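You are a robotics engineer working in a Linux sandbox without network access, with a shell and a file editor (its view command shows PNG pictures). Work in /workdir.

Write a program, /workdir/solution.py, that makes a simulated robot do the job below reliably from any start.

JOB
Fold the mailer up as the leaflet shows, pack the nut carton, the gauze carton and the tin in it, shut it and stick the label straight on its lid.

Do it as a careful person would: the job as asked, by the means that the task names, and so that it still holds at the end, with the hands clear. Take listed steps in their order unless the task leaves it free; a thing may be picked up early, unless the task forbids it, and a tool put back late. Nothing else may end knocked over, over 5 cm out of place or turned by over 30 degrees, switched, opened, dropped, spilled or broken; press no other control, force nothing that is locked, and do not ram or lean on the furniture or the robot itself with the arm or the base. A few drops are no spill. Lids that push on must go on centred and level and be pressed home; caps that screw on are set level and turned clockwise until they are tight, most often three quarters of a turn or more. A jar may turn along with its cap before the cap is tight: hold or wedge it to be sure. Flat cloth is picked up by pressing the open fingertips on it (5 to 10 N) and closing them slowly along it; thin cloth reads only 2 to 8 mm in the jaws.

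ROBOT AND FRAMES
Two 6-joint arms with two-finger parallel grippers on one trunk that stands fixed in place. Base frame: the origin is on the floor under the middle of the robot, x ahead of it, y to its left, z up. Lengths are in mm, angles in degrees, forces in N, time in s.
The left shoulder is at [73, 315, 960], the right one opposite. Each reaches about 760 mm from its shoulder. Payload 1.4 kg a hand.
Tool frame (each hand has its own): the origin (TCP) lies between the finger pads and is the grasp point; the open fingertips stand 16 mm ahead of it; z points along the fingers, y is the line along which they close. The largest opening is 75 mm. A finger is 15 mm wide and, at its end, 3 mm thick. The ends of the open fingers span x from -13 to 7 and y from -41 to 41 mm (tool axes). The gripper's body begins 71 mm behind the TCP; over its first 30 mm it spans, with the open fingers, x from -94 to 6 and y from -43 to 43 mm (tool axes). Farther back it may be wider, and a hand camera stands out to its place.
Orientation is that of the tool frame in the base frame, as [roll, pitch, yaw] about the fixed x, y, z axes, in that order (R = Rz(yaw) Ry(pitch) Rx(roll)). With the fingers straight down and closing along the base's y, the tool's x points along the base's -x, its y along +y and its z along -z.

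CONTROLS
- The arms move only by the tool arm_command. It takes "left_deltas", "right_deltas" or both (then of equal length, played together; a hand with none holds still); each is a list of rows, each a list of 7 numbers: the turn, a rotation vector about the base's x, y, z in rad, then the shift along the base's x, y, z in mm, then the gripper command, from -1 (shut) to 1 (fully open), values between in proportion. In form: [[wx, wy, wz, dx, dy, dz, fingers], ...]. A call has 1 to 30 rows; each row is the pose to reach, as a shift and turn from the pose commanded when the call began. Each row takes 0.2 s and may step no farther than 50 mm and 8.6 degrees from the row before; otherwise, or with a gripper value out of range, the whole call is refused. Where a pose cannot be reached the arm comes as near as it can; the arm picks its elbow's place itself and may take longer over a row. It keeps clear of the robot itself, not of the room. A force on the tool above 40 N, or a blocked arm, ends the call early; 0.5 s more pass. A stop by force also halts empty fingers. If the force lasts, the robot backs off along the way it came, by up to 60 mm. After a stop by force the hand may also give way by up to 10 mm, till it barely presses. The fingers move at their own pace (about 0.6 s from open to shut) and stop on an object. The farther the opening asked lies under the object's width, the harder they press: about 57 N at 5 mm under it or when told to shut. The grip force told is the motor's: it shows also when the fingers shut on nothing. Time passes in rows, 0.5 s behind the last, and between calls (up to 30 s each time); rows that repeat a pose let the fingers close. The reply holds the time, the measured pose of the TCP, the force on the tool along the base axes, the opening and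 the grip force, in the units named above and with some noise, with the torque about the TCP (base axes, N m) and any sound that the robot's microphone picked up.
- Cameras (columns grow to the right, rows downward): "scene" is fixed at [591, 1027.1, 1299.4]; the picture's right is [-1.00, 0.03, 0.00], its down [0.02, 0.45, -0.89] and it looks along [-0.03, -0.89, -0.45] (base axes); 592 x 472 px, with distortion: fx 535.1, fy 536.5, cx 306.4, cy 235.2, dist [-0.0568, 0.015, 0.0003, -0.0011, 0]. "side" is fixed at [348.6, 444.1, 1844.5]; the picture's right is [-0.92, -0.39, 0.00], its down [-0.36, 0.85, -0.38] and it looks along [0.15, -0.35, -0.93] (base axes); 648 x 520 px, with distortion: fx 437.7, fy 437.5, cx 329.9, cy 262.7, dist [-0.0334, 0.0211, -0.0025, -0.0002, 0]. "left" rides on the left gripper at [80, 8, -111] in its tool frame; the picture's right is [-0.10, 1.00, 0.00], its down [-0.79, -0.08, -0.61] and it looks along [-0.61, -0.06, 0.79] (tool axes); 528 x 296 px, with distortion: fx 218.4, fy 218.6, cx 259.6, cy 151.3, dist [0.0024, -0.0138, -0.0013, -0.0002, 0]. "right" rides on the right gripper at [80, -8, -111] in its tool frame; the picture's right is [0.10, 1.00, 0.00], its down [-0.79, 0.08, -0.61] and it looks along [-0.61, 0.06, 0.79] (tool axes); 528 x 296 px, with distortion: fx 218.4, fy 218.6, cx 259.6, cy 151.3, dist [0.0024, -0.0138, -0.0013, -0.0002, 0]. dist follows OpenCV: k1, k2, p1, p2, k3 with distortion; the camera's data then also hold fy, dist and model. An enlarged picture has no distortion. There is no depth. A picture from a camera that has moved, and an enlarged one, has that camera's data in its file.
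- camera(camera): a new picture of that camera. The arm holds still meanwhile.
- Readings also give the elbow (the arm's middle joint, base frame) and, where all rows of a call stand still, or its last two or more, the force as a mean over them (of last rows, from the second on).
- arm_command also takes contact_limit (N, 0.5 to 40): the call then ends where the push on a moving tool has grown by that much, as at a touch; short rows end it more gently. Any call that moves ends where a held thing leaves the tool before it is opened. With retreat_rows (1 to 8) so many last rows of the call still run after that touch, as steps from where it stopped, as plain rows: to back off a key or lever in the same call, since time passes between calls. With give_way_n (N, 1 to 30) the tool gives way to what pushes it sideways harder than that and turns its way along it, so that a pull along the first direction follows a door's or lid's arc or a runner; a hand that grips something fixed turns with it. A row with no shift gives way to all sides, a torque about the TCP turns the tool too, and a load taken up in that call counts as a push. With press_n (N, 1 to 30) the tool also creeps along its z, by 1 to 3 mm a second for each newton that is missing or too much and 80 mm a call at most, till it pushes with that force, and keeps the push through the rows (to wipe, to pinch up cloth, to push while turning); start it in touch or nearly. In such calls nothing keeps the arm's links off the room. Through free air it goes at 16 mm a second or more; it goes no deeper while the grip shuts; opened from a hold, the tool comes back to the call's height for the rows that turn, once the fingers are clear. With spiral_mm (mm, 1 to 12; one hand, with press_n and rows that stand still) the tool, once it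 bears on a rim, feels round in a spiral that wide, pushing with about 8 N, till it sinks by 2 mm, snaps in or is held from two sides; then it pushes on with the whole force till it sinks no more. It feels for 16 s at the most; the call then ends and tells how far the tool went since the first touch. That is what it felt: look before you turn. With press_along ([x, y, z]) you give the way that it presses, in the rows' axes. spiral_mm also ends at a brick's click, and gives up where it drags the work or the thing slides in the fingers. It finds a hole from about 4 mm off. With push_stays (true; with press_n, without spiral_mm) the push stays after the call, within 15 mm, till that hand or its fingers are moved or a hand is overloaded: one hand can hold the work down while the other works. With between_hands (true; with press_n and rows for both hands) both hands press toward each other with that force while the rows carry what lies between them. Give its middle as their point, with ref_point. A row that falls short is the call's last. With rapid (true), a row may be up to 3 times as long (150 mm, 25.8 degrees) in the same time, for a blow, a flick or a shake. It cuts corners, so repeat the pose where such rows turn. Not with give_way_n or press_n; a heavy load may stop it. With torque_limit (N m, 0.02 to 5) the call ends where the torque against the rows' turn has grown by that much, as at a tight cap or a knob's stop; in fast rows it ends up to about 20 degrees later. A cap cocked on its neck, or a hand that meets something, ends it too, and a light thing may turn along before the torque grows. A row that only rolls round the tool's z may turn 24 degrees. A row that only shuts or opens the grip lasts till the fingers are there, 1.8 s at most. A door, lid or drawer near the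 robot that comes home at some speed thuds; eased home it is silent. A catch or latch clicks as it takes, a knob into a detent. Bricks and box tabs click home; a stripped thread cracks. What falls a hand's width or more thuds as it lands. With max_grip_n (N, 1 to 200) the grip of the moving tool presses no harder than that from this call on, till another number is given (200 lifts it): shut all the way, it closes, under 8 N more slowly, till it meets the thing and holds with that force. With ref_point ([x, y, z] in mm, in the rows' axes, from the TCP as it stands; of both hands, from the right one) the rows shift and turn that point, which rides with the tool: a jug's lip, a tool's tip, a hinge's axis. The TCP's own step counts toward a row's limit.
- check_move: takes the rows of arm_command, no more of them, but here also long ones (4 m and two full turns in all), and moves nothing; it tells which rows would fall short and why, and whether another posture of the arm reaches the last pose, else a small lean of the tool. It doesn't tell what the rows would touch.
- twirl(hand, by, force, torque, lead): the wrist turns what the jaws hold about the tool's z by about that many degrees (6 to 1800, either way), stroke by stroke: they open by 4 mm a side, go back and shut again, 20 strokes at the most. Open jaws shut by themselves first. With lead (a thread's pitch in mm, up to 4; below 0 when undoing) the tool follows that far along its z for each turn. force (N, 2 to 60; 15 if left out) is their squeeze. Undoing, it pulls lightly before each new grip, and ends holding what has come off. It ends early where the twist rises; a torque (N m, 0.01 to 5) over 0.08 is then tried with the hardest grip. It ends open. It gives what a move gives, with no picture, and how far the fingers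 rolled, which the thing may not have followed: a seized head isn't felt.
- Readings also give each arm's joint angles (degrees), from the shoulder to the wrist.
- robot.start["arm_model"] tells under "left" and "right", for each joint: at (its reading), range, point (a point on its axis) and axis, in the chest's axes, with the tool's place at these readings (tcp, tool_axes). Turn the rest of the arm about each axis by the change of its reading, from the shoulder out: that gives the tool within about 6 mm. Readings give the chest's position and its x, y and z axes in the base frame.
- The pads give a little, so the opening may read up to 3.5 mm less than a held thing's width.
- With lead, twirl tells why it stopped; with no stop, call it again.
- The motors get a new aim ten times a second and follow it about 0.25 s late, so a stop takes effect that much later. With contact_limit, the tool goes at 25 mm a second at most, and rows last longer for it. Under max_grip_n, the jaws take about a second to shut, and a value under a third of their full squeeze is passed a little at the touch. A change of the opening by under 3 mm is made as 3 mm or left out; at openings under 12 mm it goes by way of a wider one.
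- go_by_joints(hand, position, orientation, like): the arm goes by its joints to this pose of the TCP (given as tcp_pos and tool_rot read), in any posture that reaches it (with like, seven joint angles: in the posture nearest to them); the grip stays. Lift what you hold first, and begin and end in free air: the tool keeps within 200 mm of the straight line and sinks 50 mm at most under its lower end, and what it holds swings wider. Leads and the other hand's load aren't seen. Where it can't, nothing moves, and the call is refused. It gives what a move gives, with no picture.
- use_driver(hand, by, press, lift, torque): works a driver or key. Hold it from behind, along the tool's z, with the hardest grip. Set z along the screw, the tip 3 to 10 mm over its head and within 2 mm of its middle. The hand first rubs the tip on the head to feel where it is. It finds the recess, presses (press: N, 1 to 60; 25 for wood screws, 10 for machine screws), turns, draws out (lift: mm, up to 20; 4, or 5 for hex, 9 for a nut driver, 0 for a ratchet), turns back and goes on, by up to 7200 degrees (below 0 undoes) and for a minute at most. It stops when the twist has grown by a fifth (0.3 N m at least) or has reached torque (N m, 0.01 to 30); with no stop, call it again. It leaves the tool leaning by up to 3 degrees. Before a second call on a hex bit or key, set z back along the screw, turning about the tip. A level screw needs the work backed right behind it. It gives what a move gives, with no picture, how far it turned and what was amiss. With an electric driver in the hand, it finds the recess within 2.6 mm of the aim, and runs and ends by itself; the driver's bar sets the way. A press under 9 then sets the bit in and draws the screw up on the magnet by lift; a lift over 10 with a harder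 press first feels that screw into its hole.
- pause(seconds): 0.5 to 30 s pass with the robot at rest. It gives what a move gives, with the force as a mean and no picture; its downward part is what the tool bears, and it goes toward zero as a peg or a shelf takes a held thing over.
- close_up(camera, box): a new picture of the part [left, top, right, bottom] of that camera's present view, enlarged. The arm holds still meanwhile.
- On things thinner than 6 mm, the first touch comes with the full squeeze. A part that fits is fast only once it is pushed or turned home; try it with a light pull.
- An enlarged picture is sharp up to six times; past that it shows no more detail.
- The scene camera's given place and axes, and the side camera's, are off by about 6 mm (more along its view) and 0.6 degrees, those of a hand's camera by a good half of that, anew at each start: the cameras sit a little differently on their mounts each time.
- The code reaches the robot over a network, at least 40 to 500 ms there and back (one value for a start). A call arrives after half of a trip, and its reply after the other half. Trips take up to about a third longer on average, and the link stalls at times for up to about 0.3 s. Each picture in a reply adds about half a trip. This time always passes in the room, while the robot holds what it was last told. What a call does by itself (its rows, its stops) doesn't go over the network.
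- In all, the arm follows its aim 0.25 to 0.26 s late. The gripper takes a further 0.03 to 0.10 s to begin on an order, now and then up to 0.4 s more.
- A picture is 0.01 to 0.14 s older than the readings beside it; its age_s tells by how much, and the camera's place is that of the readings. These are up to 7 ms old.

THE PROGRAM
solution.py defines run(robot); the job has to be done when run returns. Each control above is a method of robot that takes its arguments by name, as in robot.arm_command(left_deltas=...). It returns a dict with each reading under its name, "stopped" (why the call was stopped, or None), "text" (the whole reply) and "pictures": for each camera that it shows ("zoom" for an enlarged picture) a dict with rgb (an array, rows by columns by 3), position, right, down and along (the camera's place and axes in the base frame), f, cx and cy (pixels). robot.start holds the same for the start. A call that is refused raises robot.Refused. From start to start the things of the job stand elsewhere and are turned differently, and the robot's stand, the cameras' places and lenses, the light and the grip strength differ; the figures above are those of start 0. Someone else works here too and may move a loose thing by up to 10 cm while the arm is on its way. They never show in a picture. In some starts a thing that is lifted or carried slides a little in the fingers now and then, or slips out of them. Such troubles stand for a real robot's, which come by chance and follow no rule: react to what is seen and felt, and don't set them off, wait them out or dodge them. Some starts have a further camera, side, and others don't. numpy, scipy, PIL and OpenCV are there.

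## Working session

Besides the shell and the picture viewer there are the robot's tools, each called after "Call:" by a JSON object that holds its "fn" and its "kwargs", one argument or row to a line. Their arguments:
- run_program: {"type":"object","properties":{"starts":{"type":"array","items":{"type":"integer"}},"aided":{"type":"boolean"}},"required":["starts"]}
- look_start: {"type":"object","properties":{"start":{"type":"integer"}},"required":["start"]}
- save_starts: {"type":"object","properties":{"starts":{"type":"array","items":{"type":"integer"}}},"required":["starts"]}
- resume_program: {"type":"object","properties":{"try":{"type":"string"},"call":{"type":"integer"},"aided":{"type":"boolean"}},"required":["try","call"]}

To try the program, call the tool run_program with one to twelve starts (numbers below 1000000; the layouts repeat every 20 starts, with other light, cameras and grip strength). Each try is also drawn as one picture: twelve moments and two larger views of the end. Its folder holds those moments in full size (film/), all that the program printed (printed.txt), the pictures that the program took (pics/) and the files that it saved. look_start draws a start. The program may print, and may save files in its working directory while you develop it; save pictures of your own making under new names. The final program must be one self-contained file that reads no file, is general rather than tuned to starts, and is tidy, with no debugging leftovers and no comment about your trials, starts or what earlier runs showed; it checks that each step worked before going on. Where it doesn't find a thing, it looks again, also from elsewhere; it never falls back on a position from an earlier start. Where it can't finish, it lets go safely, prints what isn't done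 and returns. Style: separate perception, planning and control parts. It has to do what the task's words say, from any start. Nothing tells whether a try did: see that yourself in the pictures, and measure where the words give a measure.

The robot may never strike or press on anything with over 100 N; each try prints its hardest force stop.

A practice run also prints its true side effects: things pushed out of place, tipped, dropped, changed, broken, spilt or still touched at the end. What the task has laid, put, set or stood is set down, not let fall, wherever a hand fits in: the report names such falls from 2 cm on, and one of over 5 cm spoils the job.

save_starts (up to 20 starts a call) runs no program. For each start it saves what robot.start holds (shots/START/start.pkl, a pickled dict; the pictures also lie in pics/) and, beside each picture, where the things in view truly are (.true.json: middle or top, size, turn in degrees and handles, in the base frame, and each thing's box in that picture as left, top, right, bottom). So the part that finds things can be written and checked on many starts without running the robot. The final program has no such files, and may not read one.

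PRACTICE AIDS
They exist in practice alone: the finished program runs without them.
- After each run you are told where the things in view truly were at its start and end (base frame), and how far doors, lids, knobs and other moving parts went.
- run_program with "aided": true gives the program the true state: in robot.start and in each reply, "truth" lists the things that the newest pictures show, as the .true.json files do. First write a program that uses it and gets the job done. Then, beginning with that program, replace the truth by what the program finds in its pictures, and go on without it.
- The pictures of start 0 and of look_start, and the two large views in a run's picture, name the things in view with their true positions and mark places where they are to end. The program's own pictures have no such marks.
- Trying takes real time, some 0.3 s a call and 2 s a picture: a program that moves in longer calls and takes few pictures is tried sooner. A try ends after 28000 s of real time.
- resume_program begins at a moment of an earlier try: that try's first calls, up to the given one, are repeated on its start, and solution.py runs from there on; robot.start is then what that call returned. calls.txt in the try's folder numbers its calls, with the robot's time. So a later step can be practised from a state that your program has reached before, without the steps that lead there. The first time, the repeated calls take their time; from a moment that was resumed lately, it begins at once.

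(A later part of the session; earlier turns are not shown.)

```bash
cd /workdir && cat src/see.py
```

```text
GOOD_FIT = 0.42
SEARCH_ORDER = ['back'] + [name for name in CREASES if name not in ('back', 'topL', 'topR')]
TELLTALES = {'back': ('base', 'tuck', 'lid'), 'lid': ('tuck',), 'front': ('front_earL', 'front_earR'), 'outerL': ('topL', 'innerL'),
             'outerR': ('topR', 'innerR')}
MAP_CELL = 6.0
TABLE_MAP = np.dstack([*np.mgrid[-90:1050:MAP_CELL, -660:660:MAP_CELL], np.full((190, 220), TABLE)])
WORK_AREA = (np.abs(TABLE_MAP[..., 0] - 530) < 200) & (np.abs(TABLE_MAP[..., 1]) < 450)
BLANK_MAP = np.min(list(OUTLINE_MAPS.values()), 0)


def off_blank(place, points):
    """How far points on the table lie outside the flat blank in this place."""
    flat = apply(inverse(place), points)[..., :2] - MAP_ORIGIN
    within = np.clip(flat, 0, (679, 629))
    return sample(BLANK_MAP, within) + np.linalg.norm(flat - within, axis=-1)


def colours_at(views, cells):
    seen = [(view, *view.sees(TABLE_MAP[cells])) for view in views]
    return np.vstack([sample(view.rgb, pixels)[shown] for view, pixels, shown in seen]).astype(float)


def find_palette(views, place=None):
    """The mat's colour in one camera's views, and the card's tint beside it; None if they show too little. Without the
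    flat blank's place, the mat is taken to be the greyer half of the table."""
    if place is None:
        colours = colours_at(views, WORK_AREA)
        ranked = colours[np.argsort(tint_of(colours / 128))]
        mat, card = (ranked[int(a * len(ranked)):int(b * len(ranked))] for a, b in ((.15, .45), (.8, .95)))
    else:
        off = off_blank(place, TABLE_MAP)
        mat, card = colours_at(views, WORK_AREA & (off > 25) & (off < 150)), colours_at(views, off < -12)
    if min(len(mat), len(card)) < 150:
        return None
    mat = np.median(mat, 0) + 1
    return mat, max(0.1, np.median(tint_of(card / mat)))


def find_blank(views):
    """The flat blank's place, and the places in which the single views show it; None if it is not found."""
    yaws, reach = np.arange(0, 360, 5), int(330 / MAP_CELL)
    patch = np.dstack([*np.mgrid[-reach:reach + 1, -reach:reach + 1] * MAP_CELL, np.zeros((2 * reach + 1,) * 2)])
    offs = [off_blank(flat_frame(0, 0, yaw), patch) for yaw in yaws]
    stencils = [np.float32((off < 1) - 1.0 * ((off > 1) & (off < 35))) for off in offs]
    matches = []
    for view in views:
        pixels, shown = view.sees(TABLE_MAP)
        evidence = (2 * sample(view.card, pixels) - 1) * (shown & (TABLE_MAP[..., 0] > 230))
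        matches.append(np.array([cv2.matchTemplate(evidence, s, cv2.TM_CCORR) / np.abs(s).sum() for s in stencils]))
    window = dict(size=(5, 19, 19), mode=('wrap', 'nearest', 'nearest'))
    total = sum(maximum_filter(match, **window) + 0.2 * match for match in matches)
    near = maximum_filter(total == total.max(), **window)

    def place(scores):
        turn, i, j = np.unravel_index(scores.argmax(), scores.shape)
        return flat_frame(*TABLE_MAP[i + reach, j + reach, :2], wrap(yaws[turn]))
    singles = [(view, place(match * near)) for view, match in zip(views, matches) if match[near].max() > 0.4]
    return (place(total), singles) if len(singles) > 1 else None


def survey_blank(world, views):
    """Find the flat blank in the first views, and with it the cameras' colours and errors. Returns whether it was found."""
    by_camera = {view.camera: [v for v in views if v.camera == view.camera] for view in views}
    world.palettes = {camera: find_palette(by_camera[camera]) for camera in HANDS}
    found = find_blank([world.adopt(view) for view in views if view.camera in HANDS])
    if found is None:
        return False
    world.may_have_slid(30, 10, found[0])
    spots = vec((-170, -20, CARD), (170, -20, CARD), (0, 220, CARD))
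    for view, pixels in [(view, view.project(apply(place, spots))) for view, place in found[1]]:
        world.observe_spots(view, spots, pixels, 4.0)
    world.observe([view for view, _ in found[1]])
    palettes = {camera: find_palette([world.adopt(v) for v in own], world.ground) for camera, own in by_camera.items()}
    world.palettes.update({camera: palette for camera, palette in palettes.items() if palette})
    used = [view for view, _ in found[1]]
    world.observe([world.adopt(view) for view in views if view.camera in world.palettes and view not in used])
    return True


def likeness(world, views, folds=None, panels=PANELS, slack=0.5):
    """For each panel, how well its cut edges show within this many mm of the model's, and over how many samples. Once
    the box stands, the lid's edges count only away from it, where they cannot be taken for the walls'."""
    frames, total = world.panels(**(folds or {})), np.zeros((len(PANELS), 2))
    which = np.array([name in panels for name in PANELS])[EDGE_PANEL]
    of_lid = np.isin(list(PANELS), carried_by('lid'))[EDGE_PANEL[which]] & ('back' in world.locked)
    for view in views:
        *edges, seen = world.edges_in(view, frames, which)
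        seen &= ~of_lid | (np.abs(apply(inverse(world.ground), edges[0])) > (97, 63, 81)).any(1)
        if seen.any():
            points, pixels, normals, cut = (values[seen] for values in edges)
            reach = 0.7 + slack * view.f[0] / np.linalg.norm(points - view.pose[:3, 3], axis=1)[:, None]
            strength = edge_strength(view, pixels, normals, cut, np.linspace(-reach, reach + np.maximum(cut, 0)[:, None], 9)[..., 0].T).max(1)
            card = sample(view.card, pixels - (reach + 2) * normals)
            merit = np.tanh(strength / 0.06) * (0.3 + 0.7 * card) + 0.3 * card - 0.65 - (points[:, 2] < TABLE - 4)
            np.add.at(total, EDGE_PANEL[which][seen], np.column_stack([merit, np.ones(len(merit))]))
    return total.T


def fold_choices(world, name):
    """The states to try for one crease, and the panels that tell them apart."""
    if name == 'back':
        return ([dict(back=a, tilt=a) for a in np.arange(0, 45, 1.0)] + [dict(back=a, tilt=0) for a in np.arange(30, 125, 1.0)]), PANELS
    if name.startswith('inner'):
        return [{'top' + name[-1]: 0.46 * a, name: 0.54 * a} for a in range(0, 190, 3)], [name]
    if name == 'lid' and 'tuck' not in world.locked and world.doubt('tuck') + world.folds['tuck'] > 15:
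        return [dict(lid=a, tuck=t) for a in range(-12, 99, 3) for t in (0, *range(36, 130, 9))], carried_by(name)
    low, high = (-40, 130) if 'ear' in name else (-8, 104) if name.startswith('outer') else (-15, 130)
    return [{name: a} for a in np.arange(low, high, 2.5)], [name] if name.startswith('outer') else carried_by(name)


def find_place(world, views, folds):
    """The place near the known one in which the mailer, so folded, covers nothing but card in the views."""
    frames, ground = world.panels(**folds), world.ground
    points = np.vstack([apply(frames[name], np.insert(EDGE_POINT - 4 * EDGE_NORMAL, 2, 1.5, 1)[EDGE_PANEL == i][::3])
                        for i, name in enumerate(PANELS)])
    shifts = np.mgrid[-120:121:8, -120:121:8, :1].reshape(3, -1).T
    best = (-np.inf, ground)
    for turn in range(-48, 49, 4):
        turned = about(ground[:3, 3], UP, turn)
        scores = -0.02 * (np.linalg.norm(shifts, axis=1) + abs(turn))
        for view in views:
            pixels, shown = view.sees(apply(turned, points) + shifts[:, None])
            scores += np.where(shown, sample(view.card, pixels), 0.8).sum(1)
        best = max(best, (scores.max(), frame(p=shifts[scores.argmax()]) @ turned @ ground), key=lambda pair: pair[0])
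    return best[1]


def track_mailer(world, views, former):
    """Fit the mailer to the views, whether it has been folded as expected or is nearer its former folds, and also if
    it has been moved. Returns how good the fit is."""
    for name in ANGLES:
        world.expect(name, *world.locked.get(name, (None, np.hypot(world.doubt(name), 1.0))))
    prior, expected = (world.x, world.cov), world.folds
    unsure = [name.replace('tilt', 'back') for name in ANGLES if world.doubt(name) > 3.5]

    def fit(place, folds, spread):
        world.x, world.cov = prior[0].copy(), prior[1].copy()
        world.may_have_slid(spread, spread / 2, place)
        for name in folds.keys() - world.locked.keys():
            angle = folds[name]
            world.expect(name, angle, min(world.doubt(name) + abs(angle - expected[name]), 10 if name.startswith('top') else 1.5 * spread))
        world.observe(views, 4)

    def search(name):
        states, panels = fold_choices(world, name)

        def merit(state):
            surprise = min(abs(state.get(name, world.folds[name]) - folds[name]) for folds in (expected, former))
            return likeness(world, views, state, panels, 1.5)[0].sum() - 3 * bool(state) - min(surprise, 40) / (8 if name in unsure else 3)
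        for crease, angle in max([{}] + states, key=merit).items():
            world.expect(crease, angle)

    def refine(place, folds):
        fit(place, folds, 4)
        for searched in unsure, ():
            score, samples = likeness(world, views)
            poor = [name for name, bad in zip(PANELS, score < 0.33 * samples - 1) if bad]
            poor += ['lid'] * int(score.sum() < GOOD_FIT * samples.sum())
            for name in SEARCH_ORDER:
                if name not in world.locked and (name in searched or set(poor) & {name, *TELLTALES.get(name, ())}):
                    search(name)
            fit(world.ground, world.folds, 1.5)
        score, samples = likeness(world, views).sum(1)
        return score, score / max(samples, 100), world.x, world.cov
    results = [refine(world.ground, expected)]
    rocked = [dict(former, back=a, tilt=a) for a in (12, 25) if former['back'] < 45]
    for folds in [former, expected] + rocked:
        if max(result[1] for result in results) < GOOD_FIT:
            world.x, world.cov = prior
            results.append(refine(find_place(world, [world.adopt(view) for view in views], folds), folds))
    _, share, world.x, world.cov = max(results, key=lambda result: result[0])
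    if share < GOOD_FIT / 2:
        world.x, world.cov = prior
    return share


def mosaic(views, level):
    """The colours on the table's map, as most of the views show them if all that they show lay at this level."""
    seen = [(view, *view.sees(TABLE_MAP + (level - TABLE) * UP)) for view in views]
    colours = np.ma.array([sample(view.colour, pixels) for view, pixels, _ in seen],
                          mask=[np.dstack([~shown] * 3) for _, _, shown in seen])
    return np.ma.median(colours, 0).filled(1).astype(np.float32)


def find_table_edge(colours, blank):
    """Where the table ends towards the robot: a rim's width before the mat does."""
    beside = (np.abs(TABLE_MAP[..., 1]) < 480) & (off_blank(blank, TABLE_MAP) > 10)
    rim = ((tint_of(colours) > 0.15) & beside).sum(1) > 0.6 * beside.sum(1)
    x = TABLE_MAP[:, 0, 0]
    return x[rim & (x < 450)].max(initial=BASE['left'][0]) - 10


def find_leaflet(colours):
    """The solid that the leaflet's stand fills, or None."""
    white = cv2.morphologyEx(np.uint8((colours.min(2) > 1.15) & (tint_of(colours) < 0.06)), cv2.MORPH_OPEN, np.ones((2, 25)))
    if white.sum() < 100:
        return None
    foot = cv2.boxPoints(cv2.minAreaRect(np.float32(TABLE_MAP[white > 0][:, :2])))
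    return np.array([(*corner, TABLE + z) for corner in foot for z in (0, 250)])


def rectangle(width, length):
    return vec((-1, -1), (1, -1), (1, 1), (-1, 1)) * (width / 2, length / 2)


class Looks:
    """A thing's looks: a white patch of this size amid a hue, which weights on the logarithms of red, green and blue
    and an offset tell. The hue fills a body of this outline and height; one without height is a mere surround.
    It is looked for at these yaws, and counts as seen from this least merit on."""

    def __init__(self, patch, hue, outline, height, yaws, least):
        self.patch, self.hue, self.outline, self.height = rectangle(*patch), vec(*hue), outline, height
        self.yaws, self.least = yaws, least

    def marks(self, view, pixels):
        """How much each pixel has the hue, and how white it is."""
        colour = sample(view.colour, pixels)
        hue = np.log(colour + 0.1) @ self.hue[:3] + self.hue[3]
        white = np.minimum(np.maximum((colour - 0.9) / 0.4, (sample(view.rgb, pixels) - 210.0) / 28).min(-1), 1)
        if not self.height:
            white *= 1 - sample(view.card, pixels)
        return [np.float32(np.clip(mark, 0, 1)) for mark in (hue / 0.3, white)]

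    def stencils(self, yaw, foot, cell, half):
        """Weights for the two marks on a map of the top's plane, on which the foot shows shifted this far."""
        def drawn(points):
            hull = cv2.convexHull(np.round(16 * (points[:, ::-1] / cell + half)).astype(np.int32))
            return cv2.fillConvexPoly(np.zeros((2 * half + 1,) * 2, np.uint8), hull, 1, shift=4)

        def rim(area, width):
            return (cv2.distanceTransform(area, cv2.DIST_L2, 3) * cell < width) & (area > 0)

        def contrast(area, whole, width):
            ring = rim(1 - whole, width)
            return np.float32(area / area.sum() - ring / max(ring.sum(), 1))
        top, patch = (outline @ rot(UP, yaw)[:2, :2].T for outline in (self.outline, self.patch))
        body, patch = drawn(np.vstack([top, top + foot])), drawn(patch)
        return contrast(body > patch, body, self.height / 2), contrast(rim(patch, 5), patch, 4.5) * self.patch.any()


THINGS = {'gauze carton': Looks((45, 34), (-2, 3, -1, -0.03), rectangle(52, 44), ITEM_HEIGHT, range(0, 180, 10), 0.18),
          'nut carton': Looks((32, 62), (-1, 0, 1, -0.05), rectangle(42, 72), ITEM_HEIGHT, range(0, 180, 10), 0.3),
          'tin': Looks((0, 0), (1, -2, 1, -0.04), cv2.ellipse2Poly((0, 0), (240, 240), 0, 0, 360, 10) / 10, ITEM_HEIGHT, (0,), 0.3),
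          'label': Looks((60, 85), (0, 0, -1.5, 0.5), rectangle(104, 129), 0, range(-90, 90, 10), 0.48),
          'peeled label': Looks((60, 85), (0, 0, 0, 1), rectangle(70, 95), 0, range(-90, 90, 6), 0.52)}


def match_thing(view, name, plane, reach, cell, yaws):
    """How well a thing shows at best with its top in this plane, within this reach of the origin, and in what pose."""
    looks = THINGS[name]
    half = int((np.linalg.norm(looks.outline, axis=1).max() + 1.4 * looks.height) / cell)
    n = int(reach / cell) + half
    spots = np.dstack([*np.mgrid[-n:n + 1, -n:n + 1] * cell, np.zeros((2 * n + 1,) * 2)])
    pixels, shown = view.sees(apply(plane, spots))
    marks = [mark * shown for mark in looks.marks(view, pixels)]
    eye, best = apply(inverse(plane), view.pose[:3, 3]), (-np.inf,)
    foot = np.clip(eye[:2] * looks.height / (abs(eye[2]) + looks.height), -18, 18)
    for yaw in yaws:
        hue, white = (cv2.matchTemplate(*pair, cv2.TM_CCORR) for pair in zip(marks, looks.stencils(yaw, foot, cell, half)))
        merit = np.maximum(hue, 0) * (bool(looks.height) + white)
        i, j = np.unravel_index(merit.argmax(), merit.shape)
        if merit[i, j] > best[0]:
            best = merit[i, j], plane @ frame(rot(UP, yaw), spots[i + half, j + half])
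    return best


def find_thing(views, name, plane, reach, share=1.0):
    """The pose in which a thing stands on this plane, within this reach of its origin; None if its merit is under this
    share of the least."""
    looks, matches = THINGS[name], []
    for view in views:
        top = plane @ frame(p=looks.height * UP)
        top[:3, 3] = match_thing(view, name, top, reach, 2.5, looks.yaws)[1][:3, 3]
        top = match_thing(view, name, top, min(reach, 20), 1.5, looks.yaws)[1]
        matches.append(match_thing(view, name, top, 4, 0.5, range(-7, 8) if len(looks.yaws) > 1 else (0,)))
    merit, top = max(matches, key=lambda match: match[0])
    return top @ frame(p=-looks.height * UP) if merit > share * looks.least else None
```

```bash
cd /workdir && for d in runs/092_*; do echo $d; grep -h 'FAILED\|moved \|! ' $d/log.txt | grep -v 'left the tool' | cut -c1-110 | sort | uniq -c | head -8;  python3 - $d <<'E'
import re,sys
for l in open(sys.argv[1]+'/log.txt'):
    if l.startswith('look'):
        e=[(n,a,b) for n,a,b in re.findall(r'ERR (\w+)=(-?\d+)/(-?\d+)',l) if abs(int(a)-int(b))>(14 if n[0] in 'ti' and n[1] in 'LR' else 5)]
        fit=float(l.split()[2])
        if e or fit<.45: print('    ',l.split()[0],fit,*['%s=%s/%s'%x for x in e])
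E
done
```

```text
runs/092_start60
      2    ! heard: click, click
      1    moved mailer [420.0, -12.0, 741.0] [394.0, -15.0, 741.0] -46.0 -74.0
runs/092_start62
      2    ! heard: click, click
      1    moved gauze carton [443.0, -4.0, 751.0] [440.0, -7.0, 751.0] 104.0 103.0
      1    moved mailer [382.0, 44.0, 742.0] [391.0, 149.0, 742.0] -90.0 -91.0
      1    moved mailer [440.0, 97.0, 741.0] [404.0, 76.0, 741.0] -129.0 -103.0
      1    moved tin [392.0, -13.0, 751.0] [396.0, -14.0, 751.0] 66.0 67.0
     look35 0.56 lid=-8/-1
runs/092_start64
      2    ! heard: click, click
      1    moved gauze carton [427.0, -12.0, 752.0] [431.0, -13.0, 752.0] -78.0 -78.0
      1    moved gauze carton [427.0, -9.0, 751.0] [432.0, -8.0, 751.0] -78.0 -77.0
      1    moved mailer [437.0, 9.0, 741.0] [398.0, 8.0, 741.0] -127.0 -107.0
      1    moved tin [380.0, -19.0, 751.0] [385.0, -19.0, 751.0] -106.0 -105.0
      1    moved tin [380.0, -21.0, 752.0] [384.0, -23.0, 752.0] -106.0 -106.0
     look11 0.59 beL=92/86
runs/092_start66
      2    ! heard: click, click
      1    ! left hand out of reach, : row 1 (row 1: the arm can't take that pose from this posture; short by 0.0 mm a
      1    FAILED the gauze carton has been moved
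      1    FAILED the mailer has been moved
      1    moved gauze carton [418.0, 6.0, 751.0] [435.0, -31.0, 751.0] 89.0 89.0
      1    moved gauze carton [432.0, -28.0, 752.0] [439.0, -13.0, 752.0] 88.0 101.0
      1    moved mailer [391.0, 32.0, 741.0] [408.0, -4.0, 741.0] -91.0 -91.0
      1    moved mailer [453.0, -60.0, 741.0] [411.0, -66.0, 741.0] -71.0 -81.0
runs/092_start67
      2    ! heard: click, click
      1    moved mailer [385.0, 64.0, 742.0] [405.0, 9.0, 742.0] -90.0 -78.0
      1    moved mailer [433.0, 45.0, 741.0] [397.0, 11.0, 741.0] -127.0 -100.0
      1    moved mailer [482.0, 84.0, 741.0] [435.0, 48.0, 741.0] -152.0 -128.0
      1    moved tin [366.0, 36.0, 752.0] [393.0, -22.0, 752.0] -89.0 -78.0
     look11 0.55 beL=101/93
     look12 0.55 beL=100/93
runs/092_start69
      2    ! heard: click, click
      1    ! right hand out of reach, : row 1 (row 1: the arm can't take that pose from this posture; short by 0.0 mm 
      4    FAILED no clear pose for the left hand
      1    FAILED no clear pose for the right hand
runs/092_start70
      2    ! heard: click, click
      1    moved gauze carton [402.0, 26.0, 752.0] [427.0, -16.0, 752.0] 91.0 101.0
      1    moved gauze carton [431.0, -18.0, 751.0] [437.0, -18.0, 751.0] 101.0 103.0
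      1    moved gauze carton [438.0, -18.0, 751.0] [443.0, -16.0, 751.0] 103.0 104.0
      1    moved mailer [374.0, 51.0, 742.0] [395.0, 4.0, 742.0] -90.0 -79.0
      1    moved mailer [449.0, 13.0, 741.0] [393.0, 1.0, 741.0] -106.0 -95.0
      1    moved nut carton [374.0, 81.0, 752.0] [390.0, 33.0, 752.0] 1.0 11.0
      1    moved nut carton [394.0, 31.0, 751.0] [399.0, 30.0, 751.0] 11.0 13.0
runs/092_start72
      2    ! heard: click, click
      1    FAILED the gauze carton has been moved
      1    moved gauze carton [398.0, -69.0, 753.0] [429.0, 0.0, 753.0] 95.0 102.0
      1    moved mailer [471.0, -101.0, 741.0] [404.0, -34.0, 741.0] -122.0 -95.0
      1    moved tin [385.0, -16.0, 751.0] [389.0, -17.0, 751.0] 55.0 55.0
      1    moved tin [509.0, 333.0, 758.0] [515.0, 335.0, 758.0] 42.0 43.0
     look36 0.52 wR=87/95
runs/092_start73
      2    ! heard: click, click
      1    moved nut carton [382.0, 86.0, 753.0] [389.0, 36.0, 753.0] -1.0 11.0
      1    moved tin [360.0, 28.0, 752.0] [379.0, -26.0, 752.0] 111.0 123.0
runs/092_start74
      2    ! heard: click, click
      1    moved gauze carton [434.0, -16.0, 751.0] [439.0, -15.0, 751.0] -77.0 -76.0
      1    moved gauze carton [435.0, -9.0, 752.0] [439.0, -11.0, 752.0] -78.0 -77.0
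      1    moved mailer [439.0, -34.0, 741.0] [414.0, 0.0, 741.0] -127.0 -110.0
      1    moved mailer [462.0, -72.0, 741.0] [440.0, -34.0, 741.0] -140.0 -127.0
      1    moved nut carton [386.0, 66.0, 753.0] [395.0, 42.0, 753.0] 1.0 13.0
      1    moved nut carton [393.0, 35.0, 751.0] [397.0, 34.0, 751.0] 14.0 15.0
      1    moved tin [364.0, 6.0, 752.0] [386.0, -21.0, 752.0] -70.0 -58.0
runs/092_start75
      1    ! stopped in row 2 (left hand): the force on the tool passed its limit at 66 N (the readings are from after
      1    FAILED stopped in row 2 (left hand): the force on the tool passed its limit at 66 N (the readings are from 
     look14 0.48 iL=97/1 tL=89/1 oL=93/43
     look18 0.49 iL=103/1 tL=82/1 oL=93/32
runs/092_start79
      2    ! heard: click, click
      1    ! left hand out of reach, : row 1 (row 1: the arm can't take that pose from this posture; short by 0.0 mm a
      1    FAILED the nut carton has been moved
      1    moved gauze carton [422.0, -18.0, 752.0] [435.0, -15.0, 752.0] 92.0 101.0
      1    moved mailer [387.0, 180.0, 744.0] [405.0, 10.0, 744.0] -91.0 -79.0
      1    moved nut carton [395.0, 190.0, 748.0] [336.0, 228.0, 748.0] 72.0 70.0
      1    moved tin [376.0, -19.0, 752.0] [390.0, -23.0, 752.0] 30.0 39.0
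      1    moved tin [397.0, -24.0, 753.0] [378.0, -18.0, 753.0] 40.0 31.0
```

```bash
cd /workdir && sed -n '/^class World/,/def camera_pose/p' src/world.py | head -90; cat /tmp/tr.py
```

```text
class World:
    """Running estimate (a Kalman filter) of the mailer's place and folds and of the errors of arms and cameras."""

    def __init__(self):
        parts = [('place', np.zeros(6), [30, 30, .05, .02, .02, 10]), ('folds', np.zeros(16), np.full(16, .05))]
        parts += [(hand, ARM_MEAN, ARM_SPREAD) for hand in HANDS]
        parts += [(camera, np.zeros(6), [.6, .6, .6, 6, 6, 10]) for camera in ('scene', 'side')]
        self.at, self.palettes, self.locked, n = {}, {}, {}, 0
        for name, mean, _ in parts:
            self.at[name] = np.arange(n, n + len(mean))
            n += len(mean)
        self.x = np.concatenate([p[1] for p in parts])
        self.cov = np.diag(np.concatenate([p[2] for p in parts]) ** 2.0)

    @property
    def base(self):
        x, y, z, _, roll, yaw = self.x[:6]
        return flat_frame(x, y, yaw, TABLE + z) @ small_move([0, roll, 0, 0, 0, 0])

    @property
    def place(self):
        """The mailer's x, y and yaw."""
        return self.x[[0, 1, 5]]

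    @property
    def ground(self):
        """The mailer's frame, laid flat on the table."""
        return flat_frame(*self.place)

    @property
    def folds(self):
        return {name: self.x[index] for name, index in ANGLES.items()}

    def panels(self, **folds):
        return panel_frames(self.base, {**self.folds, **folds})

    def tool(self, posture):
        return posture.true_frames(self.x[self.at[posture.hand]])[-1]

    def _forget(self, index, value, spread):
        self.cov[index, :] = self.cov[:, index] = 0
        self.cov[index, index] = spread ** 2
        if value is not None:
            self.x[index] = value

    def expect(self, crease, angle=None, spread=10.0):
        self._forget(ANGLES[crease], angle, spread)

    def lock(self, crease, angle, spread):
        """From now on a crease cannot leave this angle."""
        self.locked[crease] = angle, spread
        self.expect(crease, angle, spread)

    def doubt(self, crease):
        i = ANGLES[crease]
        return np.sqrt(self.cov[i, i])

    def may_have_slid(self, mm, degrees, to=None):
        if to is not None:
            self.x[[0, 1, 5]] = to[0, 3], to[1, 3], yaw_of(to)
        self.cov[[0, 1, 5], [0, 1, 5]] += vec(mm, mm, degrees) ** 2

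    def camera_pose(self, view, p=None):
from lib import *
import sys
def test(run,only=None,jog=None):
    D=[d for d in load(f'runs/{run}/views.pkl') if d['tag'].startswith('look')];former=dict.fromkeys(ANGLES,0.)
    for d in D:
        n=int(d['tag'][4:])
        if only and n not in only: continue
        w,vs=reload(d);t=time.process_time();e=w.folds
        if jog is not None: w.x[[0,1,5]]+=jog
        s=track_mailer(w,vs,d.get('former',former));former=f=w.folds;m=d['mailer'];sc,ns=likeness(w,vs)
        print(n,f'{s:.2f} {time.process_time()-t:.0f}s',(apply(w.panels()['base'],(0,0,1.5))-m['centre']).round(),round(wrap(w.x[5]-m['yaw'])),'ERR',*[f'{abbr(k)}={f[k]:.0f}/{a:.0f}' for k,a in d['fresh'].items() if abs(f[k]-a)>3],'| chg',*[f'{abbr(k)}={f[k]:.0f}/{e[k]:.0f}' for k in f if abs(f[k]-e[k])>12 and k not in d['fresh']],'| poor',*[abbr(k) for k,a,b in zip(PANELS,sc,ns) if a<.33*b-1])
def get(run,n):
    d=[d for d in load(f'runs/{run}/views.pkl') if d['tag']==f'look{n}'][0];w,vs=reload(d)
    for k,a in d['fresh'].items(): w.expect(k,a,.5)
    w.expect('tilt',d['mailer']['tilt'],1);w.observe(vs,4);return w,vs
def draw(w,vs):
    ims=[]
    for v in vs[:3]:
        im=v.rgb.copy();_,px,_,_,seen=w.edges_in(v,w.panels())
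        for p in px[seen][::2]: cv2.circle(im,(int(round(p[0])),int(round(p[1]))),0,(255,0,0),-1)
        ims.append(im)
    sheet(ims+[np.dstack([np.uint8(v.card*255*(1-.5*v.mask))]*3) for v in vs[:3]],size=(480,360))
```

```bash
cd /workdir && nproc && cp lib.py /tmp/lib_old.py && python3 - <<'E'
exec(open('/tmp/sub.py').read())
sub('see','''and over how many samples. Once
    the box stands, the lid's edges count only away from it, where they cannot be taken for the walls'."""''','''and over how many samples. The
    edges of loose side walls, and of the lid once the box stands, count only where they cannot be taken for others."""''')
sub('see','''    of_lid = np.isin(list(PANELS), carried_by('lid'))[EDGE_PANEL[which]] & ('back' in world.locked)
''','''    swinging = ['lid'] if 'back' in world.locked else {'outerL', 'outerR'} - world.locked.keys()
    loose = np.isin(list(PANELS), [name for crease in swinging for name in carried_by(crease)])[EDGE_PANEL[which]]
''')
sub('see','seen &= ~of_lid |','seen &= ~loose |')
sub('see','''    if name.startswith('inner'):
        return [{'top' + name[-1]: 0.46 * a, name: 0.54 * a} for a in range(0, 190, 3)], [name]
''','''    top, inner = 'top' + name[-1], 'inner' + name[-1]
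    if name == inner:
        return [{top: 0.46 * a, inner: 0.54 * a} for a in range(0, 190, 3)], [name]
    if name.startswith('outer'):
        rolled = [{top: 0.42 * a, inner: 0.58 * a} for a in (0, 40, 80, 105, 130, 180)]
        return [{name: a, **state} for a in np.arange(-8, 96, 2.5) for state in rolled], carried_by(name)
''')
sub('see','''    low, high = (-40, 130) if 'ear' in name else (-8, 104) if name.startswith('outer') else (-15, 130)
    return [{name: a} for a in np.arange(low, high, 2.5)], [name] if name.startswith('outer') else carried_by(name)
''','''    return [{name: a} for a in np.arange(-40 if 'ear' in name else -15, 130, 2.5)], carried_by(name)
''')
E
./mk.sh < /tmp/full.py
cat > tools/reg.py <<'E'
"""tracker regression: python3 tools/reg.py LIBNAME run-glob [lo hi]"""
import sys,glob,importlib,os,pickle,time
os.environ['OMP_NUM_THREADS']='1';os.environ['OPENBLAS_NUM_THREADS']='1'
sys.path[:0]=['/workdir','/tmp']
L=importlib.import_module(sys.argv[1]);np=L.np
def one(run):
    out=[];n=0;lo,hi=map(int,sys.argv[3:5]) if len(sys.argv)>3 else (0,99)
    log=open(run+'/log.txt').read().split('\n');locks={};cur={};side='L'
    for l in log:
        if l.startswith('== build_right'): cur['tilt']=(0,.5);side='R'
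        if l.startswith('palm 2'): cur.update({k+side:(a,.5) for k,a in L.SIDE_WALL.items()})
        if l.startswith('== pack'): cur.update(front=(89,2),back=(89,2))
        if l.startswith('dipped'): cur.update(wingL=(90,1),wingR=(90,1))
        if l.startswith('== stick'): cur.update(tuck=(90,1))
        if l.startswith('look'): locks[l.split()[0]]=dict(cur)
    fits=[]
    for d in L.load(run+'/views.pkl'):
        if not d['tag'].startswith('look') or not lo<=int(d['tag'][4:])<=hi or d['tag'] not in locks: continue
        w,vs=L.reload(d);w.locked=locks[d['tag']];s=L.track_mailer(w,vs,d['former']);f=w.folds;fits.append(s)
        e=[f'{L.abbr(k)}={f[k]:.0f}/{a:.0f}' for k,a in d['fresh'].items() if abs(f[k]-a)>(16 if k[:3] in('top','inn') else 6)]
        if e or s<.45: out.append(f"{d['tag']}({s:.2f}) "+' '.join(e))
    return f"{run[5:]} n={len(fits)} mean {np.mean(fits):.2f} "+' | '.join(out)
if __name__=='__main__':
    from multiprocessing import Pool
    with Pool() as p:
        for r in p.imap(one,sorted(glob.glob('runs/'+sys.argv[2]))): sys.stdout.write(r+'\n')
E
time python3 tools/reg.py lib '092_start75' 13 20
```

```text
2
092_start75 n=8 mean 0.59 look18(0.56) iL=103/1 tL=82/1 oL=93/32
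real	0m24.231s
user	0m23.873s
sys	0m0.181s
```

```bash
cd /workdir && python3 - <<'E'
exec(open('/tmp/sub.py').read())
sub('see','''if world.doubt(name) > 3.5]
''','''if world.doubt(name) > 3.5]
    unsure += [name for name in ('outerL', 'outerR') if expected[name] > 70]
''')
E
./mk.sh < /tmp/full.py; time python3 tools/reg.py lib '092_*' 1 25
```

```text
092_start60 n=25 mean 0.60 
092_start62 n=25 mean 0.60 
092_start64 n=25 mean 0.61 
092_start66 n=25 mean 0.59 
092_start67 n=25 mean 0.58 look11(0.55) beL=101/93 | look12(0.55) beL=100/93
092_start69 n=25 mean 0.59 
092_start70 n=25 mean 0.60 
092_start72 n=25 mean 0.57 
092_start73 n=25 mean 0.60 
092_start74 n=25 mean 0.59 
092_start75 n=20 mean 0.60 
092_start79 n=25 mean 0.60 
real	4m26.475s
user	8m22.683s
sys	0m0.794s
```

```bash
cd /workdir && for l in lib_old lib; do python3 tools/reg.py $l '079_start2[68]' 10 20;  python3 tools/reg.py $l '088_start5[47]' 13 28; done
```

```text
079_start26 n=11 mean 0.58 look16(0.57) iL=91/108 tL=86/70 | look17(0.57) beL=95/89 | look18(0.56) beL=95/89 | look19(0.57) beL=97/88 | look20(0.55) beL=99/88
079_start28 n=9 mean 0.48 look17(0.15)  | look18(0.18) 
088_start54 n=13 mean 0.55 
088_start57 n=16 mean 0.59 look15(0.52) feL=96/87 | look17(0.58) feL=102/90
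079_start26 n=11 mean 0.54 look13(0.49) tL=31/70 | look15(0.53) iL=61/108 tL=44/70 oL=73/90 | look16(0.53) iL=-1/108 tL=-8/70 oL=51/90 | look17(0.49) iL=0/77 oL=47/87 tL=-3/55 beL=68/89 | look18(0.49) iL=-0/77 oL=47/87 tL=-3/55 beL=96/89 | look19(0.48) iL=-1/70 oL=52/85 tL=-12/55 beL=97/88 | look20(0.48) iL=46/70 tL=37/55 beL=99/88
079_start28 n=9 mean 0.49 look17(0.20)  | look18(0.17) 
088_start54 n=13 mean 0.55 
088_start57 n=16 mean 0.59 look15(0.53) feL=96/87 | look17(0.58) feL=103/90 | look18(0.61) tL=45/76
```

```bash
cd /workdir && cat /tmp/tr.py - > b.py <<'E'
for run,n,hyps in ('079_start26',16,[(90,70,108),(51,0,0),(73,44,61)]),('079_start26',17,[(87,55,77),(47,0,0)]),('092_start75',14,[(43,1,1),(93,89,97)]):
    d=[d for d in load(f'runs/{run}/views.pkl') if d['tag']==f'look{n}'][0];w,vs=reload(d);print({abbr(k):(round(w.folds[k]),round(w.doubt(k))) for k in carried_by('outerL')});track_mailer(w,vs,d['former'])
    for h in hyps:
        st=dict(zip(('outerL','topL','innerL'),h))
        print(run,n,h,[(v.camera,likeness(w,[v],st,carried_by('outerL'),1.5).sum(1).round()) for v in vs],likeness(w,vs,st).sum(1).round())
    if n==16: draw(w,vs)
E
python3 b.py
```

```text
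{'oL': (90, 0), 'tL': (85, 1), 'iL': (92, 1)}
079_start26 16 (90, 70, 108) [('right', array([0., 0.])), ('scene', array([0., 0.])), ('side', array([0., 0.]))] [480. 837.]
079_start26 16 (51, 0, 0) [('right', array([-1.,  7.])), ('scene', array([25., 53.])), ('side', array([-3.,  8.]))] [506. 972.]
079_start26 16 (73, 44, 61) [('right', array([0., 0.])), ('scene', array([20., 57.])), ('side', array([-4.,  9.]))] [479. 898.]
{'oL': (90, 0), 'tL': (86, 1), 'iL': (91, 1)}
079_start26 17 (87, 55, 77) [('right', array([0., 0.])), ('scene', array([0., 0.])), ('side', array([0., 0.]))] [460. 816.]
079_start26 17 (47, 0, 0) [('right', array([-2.,  6.])), ('scene', array([31., 56.])), ('side', array([-4.,  7.]))] [473. 966.]
{'oL': (48, 10), 'tL': (1, 1), 'iL': (-2, 1)}
092_start75 14 (43, 1, 1) [('left', array([18., 30.])), ('right', array([38., 61.])), ('scene', array([37., 70.])), ('side', array([22., 35.]))] [ 901. 1577.]
092_start75 14 (93, 89, 97) [('left', array([0., 0.])), ('right', array([0., 0.])), ('scene', array([0., 0.])), ('side', array([0., 0.]))] [ 716. 1250.]
```

View /tmp/m.jpg

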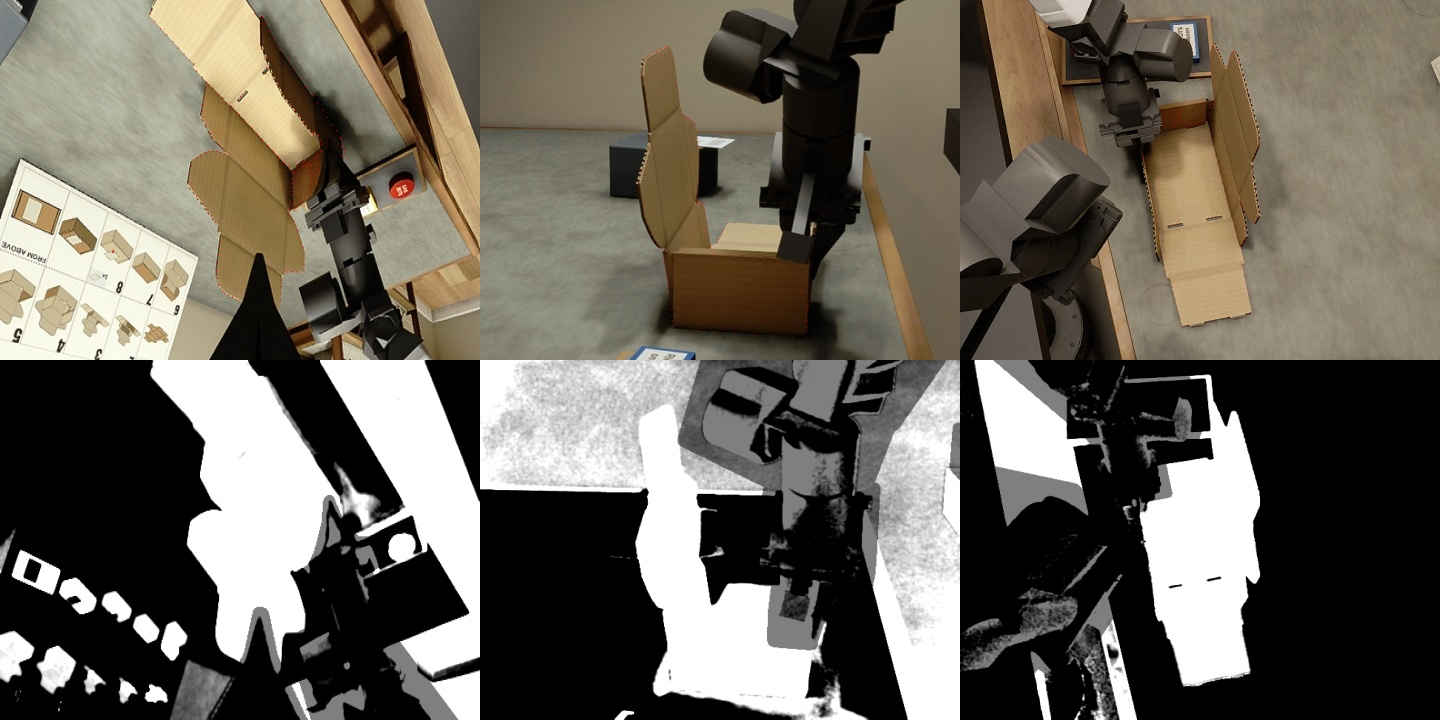

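```bash
cd /workdir && python3 - <<'E'
exec(open('/tmp/sub.py').read())
sub('see','''and over how many samples. The
    edges of loose side walls, and of the lid once the box stands, count only where they cannot be taken for others."""''','''and over how many samples. Once
    the box stands, the lid's edges count only away from it, where they cannot be taken for the walls'."""''')
sub('see','''    swinging = ['lid'] if 'back' in world.locked else {'outerL', 'outerR'} - world.locked.keys()
    loose = np.isin(list(PANELS), [name for crease in swinging for name in carried_by(crease)])[EDGE_PANEL[which]]
''','''    of_lid = np.isin(list(PANELS), carried_by('lid'))[EDGE_PANEL[which]] & ('back' in world.locked)
''')
sub('see','seen &= ~loose |','seen &= ~of_lid |')
E
./mk.sh < /tmp/full.py; python3 b.py | sed 's/array//g'; for l in lib; do python3 tools/reg.py $l '079_start2[68]' 10 20;  python3 tools/reg.py $l '088_start5[47]' 13 28; python3 tools/reg.py lib '092_start75' 13 20; done
```

```text
{'oL': (90, 0), 'tL': (85, 1), 'iL': (92, 1)}
079_start26 16 (90, 70, 108) [('right', ([24., 44.])), ('scene', ([39., 68.])), ('side', ([27., 44.]))] [ 571. 1016.]
079_start26 16 (51, 0, 0) [('right', ([ 2., 12.])), ('scene', ([36., 73.])), ('side', ([-3.,  9.]))] [517. 997.]
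079_start26 16 (73, 44, 61) [('right', ([ 9., 29.])), ('scene', ([ 32., 103.])), ('side', ([ 6., 29.]))] [508. 993.]
{'oL': (90, 0), 'tL': (86, 1), 'iL': (91, 1)}
079_start26 17 (87, 55, 77) [('right', ([20., 31.])), ('scene', ([39., 68.])), ('side', ([23., 49.]))] [534. 935.]
079_start26 17 (47, 0, 0) [('right', ([-0., 13.])), ('scene', ([41., 74.])), ('side', ([-3.,  9.]))] [474. 997.]
{'oL': (48, 10), 'tL': (1, 1), 'iL': (-2, 1)}
092_start75 14 (43, 1, 1) [('left', ([22., 38.])), ('right', ([40., 66.])), ('scene', ([33., 88.])), ('side', ([27., 52.]))] [ 903. 1624.]
092_start75 14 (93, 89, 97) [('left', ([19., 67.])), ('right', ([21., 68.])), ('scene', ([  1., 108.])), ('side', ([31., 97.]))] [ 766. 1589.]
079_start26 n=11 mean 0.58 look16(0.57) iL=91/108 tL=86/70 | look17(0.56) beL=95/89 | look18(0.56) beL=96/89 | look19(0.57) beL=97/88 | look20(0.55) beL=99/88
079_start28 n=9 mean 0.49 look17(0.20)  | look18(0.16) 
088_start54 n=13 mean 0.55 
088_start57 n=16 mean 0.59 look15(0.52) feL=96/87 | look17(0.58) feL=102/90
092_start75 n=8 mean 0.58 
```

```bash
cd /workdir; sed -n '/located nut/,/FAILED/p' runs/092_start69/log.txt | grep why | head -6 | cut -c1-200; python3 - <<'E'
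import pickle
T=pickle.load(open('/workdir/truths.pkl','rb'))
print(type(T),len(T))
for s in range(20):
    t=T[s]
    if isinstance(t,list): t={a['name']:a for a in t}
    print(s,*[(n[:3],[int(v) for v in t[n]['centre'][:2]],int(t[n]['yaw'])) for n in ('nut carton','gauze carton','tin','label') if n in t])
E
```

```text
  why left z [-0.6  0.1 -0.8] x [ 0.8 -0.1 -0.6] [joint,self,room,arms] [-2. 21. -5. 21.] at [3 0 8 0] of 9 q [ 10.1  73.1  26.1  79.5 124.   87.7]
  why left z [-0.6  0.1 -0.8] x [ 0.8 -0.1 -0.6] [joint,self,room,arms] [-2. 21. -5. 21.] at [3 0 8 0] of 9 q [ 11.7  73.8  26.1  79.9 129.   89.7]
  why left z [-0.6  0.1 -0.8] x [ 0.8 -0.1 -0.6] [joint,self,room,arms] [-2. 21. -5. 21.] at [3 0 8 0] of 9 q [ 10.1  73.1  26.1  79.5 124.   87.7]
  why left z [-0.6  0.1 -0.8] x [ 0.8 -0.1 -0.6] [joint,self,room,arms] [-2. 21. -5. 21.] at [3 0 8 0] of 9 q [ 11.7  73.8  26.1  79.9 129.   89.7]
  why left z [-0.5  0.2 -0.8] x [ 0.8 -0.3 -0.6] [joint,self,room,arms] [-2. 21. -5. 21.] at [3 0 8 0] of 9 q [ 10.1  73.1  26.1  79.5 124.   87.7]
  why left z [-0.6  0.3 -0.8] x [ 0.7 -0.3 -0.6] [joint,self,room,arms] [-2. 21. -5. 21.] at [3 0 8 0] of 9 q [ 11.7  73.8  26.1  79.9 129.   89.7]
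<class 'dict'> 20
0 ('nut', [437, 471], -121) ('gau', [502, 432], -121) ('tin', [569, 392], -121) ('lab', [517, -347], -104)
1 ('nut', [609, 330], 74) ('gau', [537, 351], 74) ('tin', [462, 372], 74) ('lab', [484, -322], -72)
2 ('nut', [454, 446], 98) ('gau', [380, 435], 98) ('tin', [302, 424], 98) ('lab', [459, -263], -83)
3 ('nut', [427, 252], -97) ('gau', [501, 243], -97) ('tin', [578, 233], -97) ('lab', [356, -349], -82)
4 ('nut', [513, 344], -118) ('gau', [579, 309], -118) ('tin', [648, 272], -118) ('lab', [474, -348], -73)
5 ('nut', [509, 353], 71) ('gau', [438, 377], 71) ('tin', [364, 402], 71) ('lab', [441, -374], -102)
6 ('nut', [453, 257], 80) ('gau', [379, 271], 80) ('tin', [302, 285], 80) ('lab', [483, -370], -104)
7 ('nut', [422, 364], -89) ('gau', [497, 365], -89) ('tin', [575, 366], -89) ('lab', [470, -345], -87)
8 ('nut', [529, 402], 39) ('gau', [481, 460], 39) ('tin', [432, 520], 39) ('lab', [523, -256], -121)
9 ('nut', [589, 273], 78) ('gau', [516, 288], 78) ('tin', [440, 304], 78) ('lab', [480, -454], -62)
10 ('nut', [471, 382], 101) ('gau', [398, 367], 101) ('tin', [321, 352], 101) ('lab', [483, -355], -129)
11 ('nut', [540, 217], 43) ('gau', [489, 272], 43) ('tin', [436, 329], 43) ('lab', [358, -480], -117)
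12 ('nut', [611, 220], 42) ('gau', [561, 276], 42) ('tin', [509, 334], 42) ('lab', [538, -447], -94)
13 ('nut', [506, 436], 112) ('gau', [436, 408], 112) ('tin', [364, 379], 112) ('lab', [426, -348], -91)
14 ('nut', [370, 340], -70) ('gau', [441, 366], -70) ('tin', [514, 394], -70) ('lab', [443, -372], -105)
15 ('nut', [396, 379], -70) ('gau', [467, 404], -70) ('tin', [540, 431], -70) ('lab', [460, -288], -68)
16 ('nut', [409, 307], -18) ('gau', [432, 378], -18) ('tin', [456, 452], -18) ('lab', [506, -354], -57)
17 ('nut', [573, 408], -170) ('gau', [586, 334], -170) ('tin', [599, 257], -170) ('lab', [451, -392], -128)
18 ('nut', [482, 367], -87) ('gau', [557, 371], -87) ('tin', [635, 375], -87) ('lab', [432, -306], -127)
19 ('nut', [451, 369], 88) ('gau', [376, 371], 88) ('tin', [298, 374], 88) ('lab', [437, -221], -116)
```

```bash
cd /workdir && grep -n "^LIMITS" -A2 src/geo.py src/model.py | cut -c1-200; cat tools/st.py - > b.py <<'E'
import lib,time
lib.LOUD=False;P=lib._print;Planner.choose=lib._choose
w,p,vs,d=state('092_start69','look26','pack_items')
P(w.x[w.at['left']][:6])
pose=flat_frame(589,273,78+90,TABLE+BOARD)
for turn in 0,180:
  for lean in 0,10,20,30,40:
    take=pose@frame(rot(UP,turn))@reaching_in(lean,0,-6)
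    P(turn,lean,*[(q:=joints_for('left',frame(p=u*UP)@take)) is not None and (q.round(),round(p.joint_room('left',q))) for u in (0,50)])
w.x[w.at['left']][:6]=0
import collections
def leans(x,y,yaw,ahead=-6,up=50):
    pose=flat_frame(x,y,yaw,TABLE+BOARD);ok=set()
    for turn in 0,180:
        for lean in range(0,60,4):
            take=pose@frame(rot(UP,turn))@reaching_in(lean,0,ahead)
            if all((q:=joints_for('left',frame(p=u*UP)@take)) is not None and p.joint_room('left',q)>2 for u in (0,up)): ok.add(lean)
    return f'{min(ok)}-{max(ok)}' if ok else '-'
for x in 300,450,520,560,600,640,680: P(x,*[leans(x,315,yaw).rjust(6) for yaw in range(-90,91,15)])
E
python3 b.py | sed 's/array//g'
```

```text
src/geo.py:92:LIMITS = np.array([[-148, 173], [-88, 118], [2, 175], [-88, 88], [2, 178], [-118, 118]], float)
src/geo.py-93-UPPER, FORE, FORE_BEND, WRIST = 264.0, np.hypot(245, 60), np.arctan2(60, 245), 74.0
src/geo.py-94-WRIST_IN_TOOL = vec(-44, 0, -166.3)
[-0.6 -0.3  0.3 -2.1 -1.1  2. ]
0 0 (([  7.,  74.,  35.,  71.,  90., -95.]), 7) (([  7.,  74.,  23.,  83.,  90., -95.]), -6)
0 10 (([  4.,  77.,  27.,  77.,  80., -98.]), -1) False
0 20 False False
0 30 False False
0 40 False False
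180 0 False False
180 10 (([  2.,  77.,  28.,  73., 100.,  80.]), 0) False
180 20 (([  5.,  73.,  36.,  69., 110.,  83.]), 8) (([  5.,  74.,  23.,  81., 110.,  83.]), -5)
180 30 (([  9.,  72.,  39.,  67., 120.,  86.]), 10) (([  9.,  71.,  29.,  78., 120.,  86.]), 1)
180 40 (([ 12.,  74.,  38.,  68., 130.,  90.]), 10) (([ 12.,  72.,  30.,  78., 130.,  90.]), 2)
300   0-36   0-36   0-40   0-56   0-56   0-56   0-40   0-48   0-56   0-56   0-44   0-36   0-36
450   0-56   0-56   0-56   0-56   0-56   0-56   0-52   0-56   0-56   0-56   0-56   0-56   0-56
520   0-56   0-56   0-56   0-56   0-56   0-56   0-52   0-56   0-56   0-56   0-56   0-56   0-56
560   8-56   8-56   8-56   4-56   4-56   0-56   0-40   0-56   0-56   4-56   8-56   8-56   8-56
600  16-56  16-56  16-56  16-56  20-56  32-56      -  40-56  20-56  20-56  16-56  16-56  16-56
640  24-56  24-56  28-56  32-56  40-56      -      -      -  44-56  32-56  28-56  24-56  24-56
680  32-56  36-56  36-56  44-56      -      -      -      -      -  44-56  36-56  36-56  32-56
```

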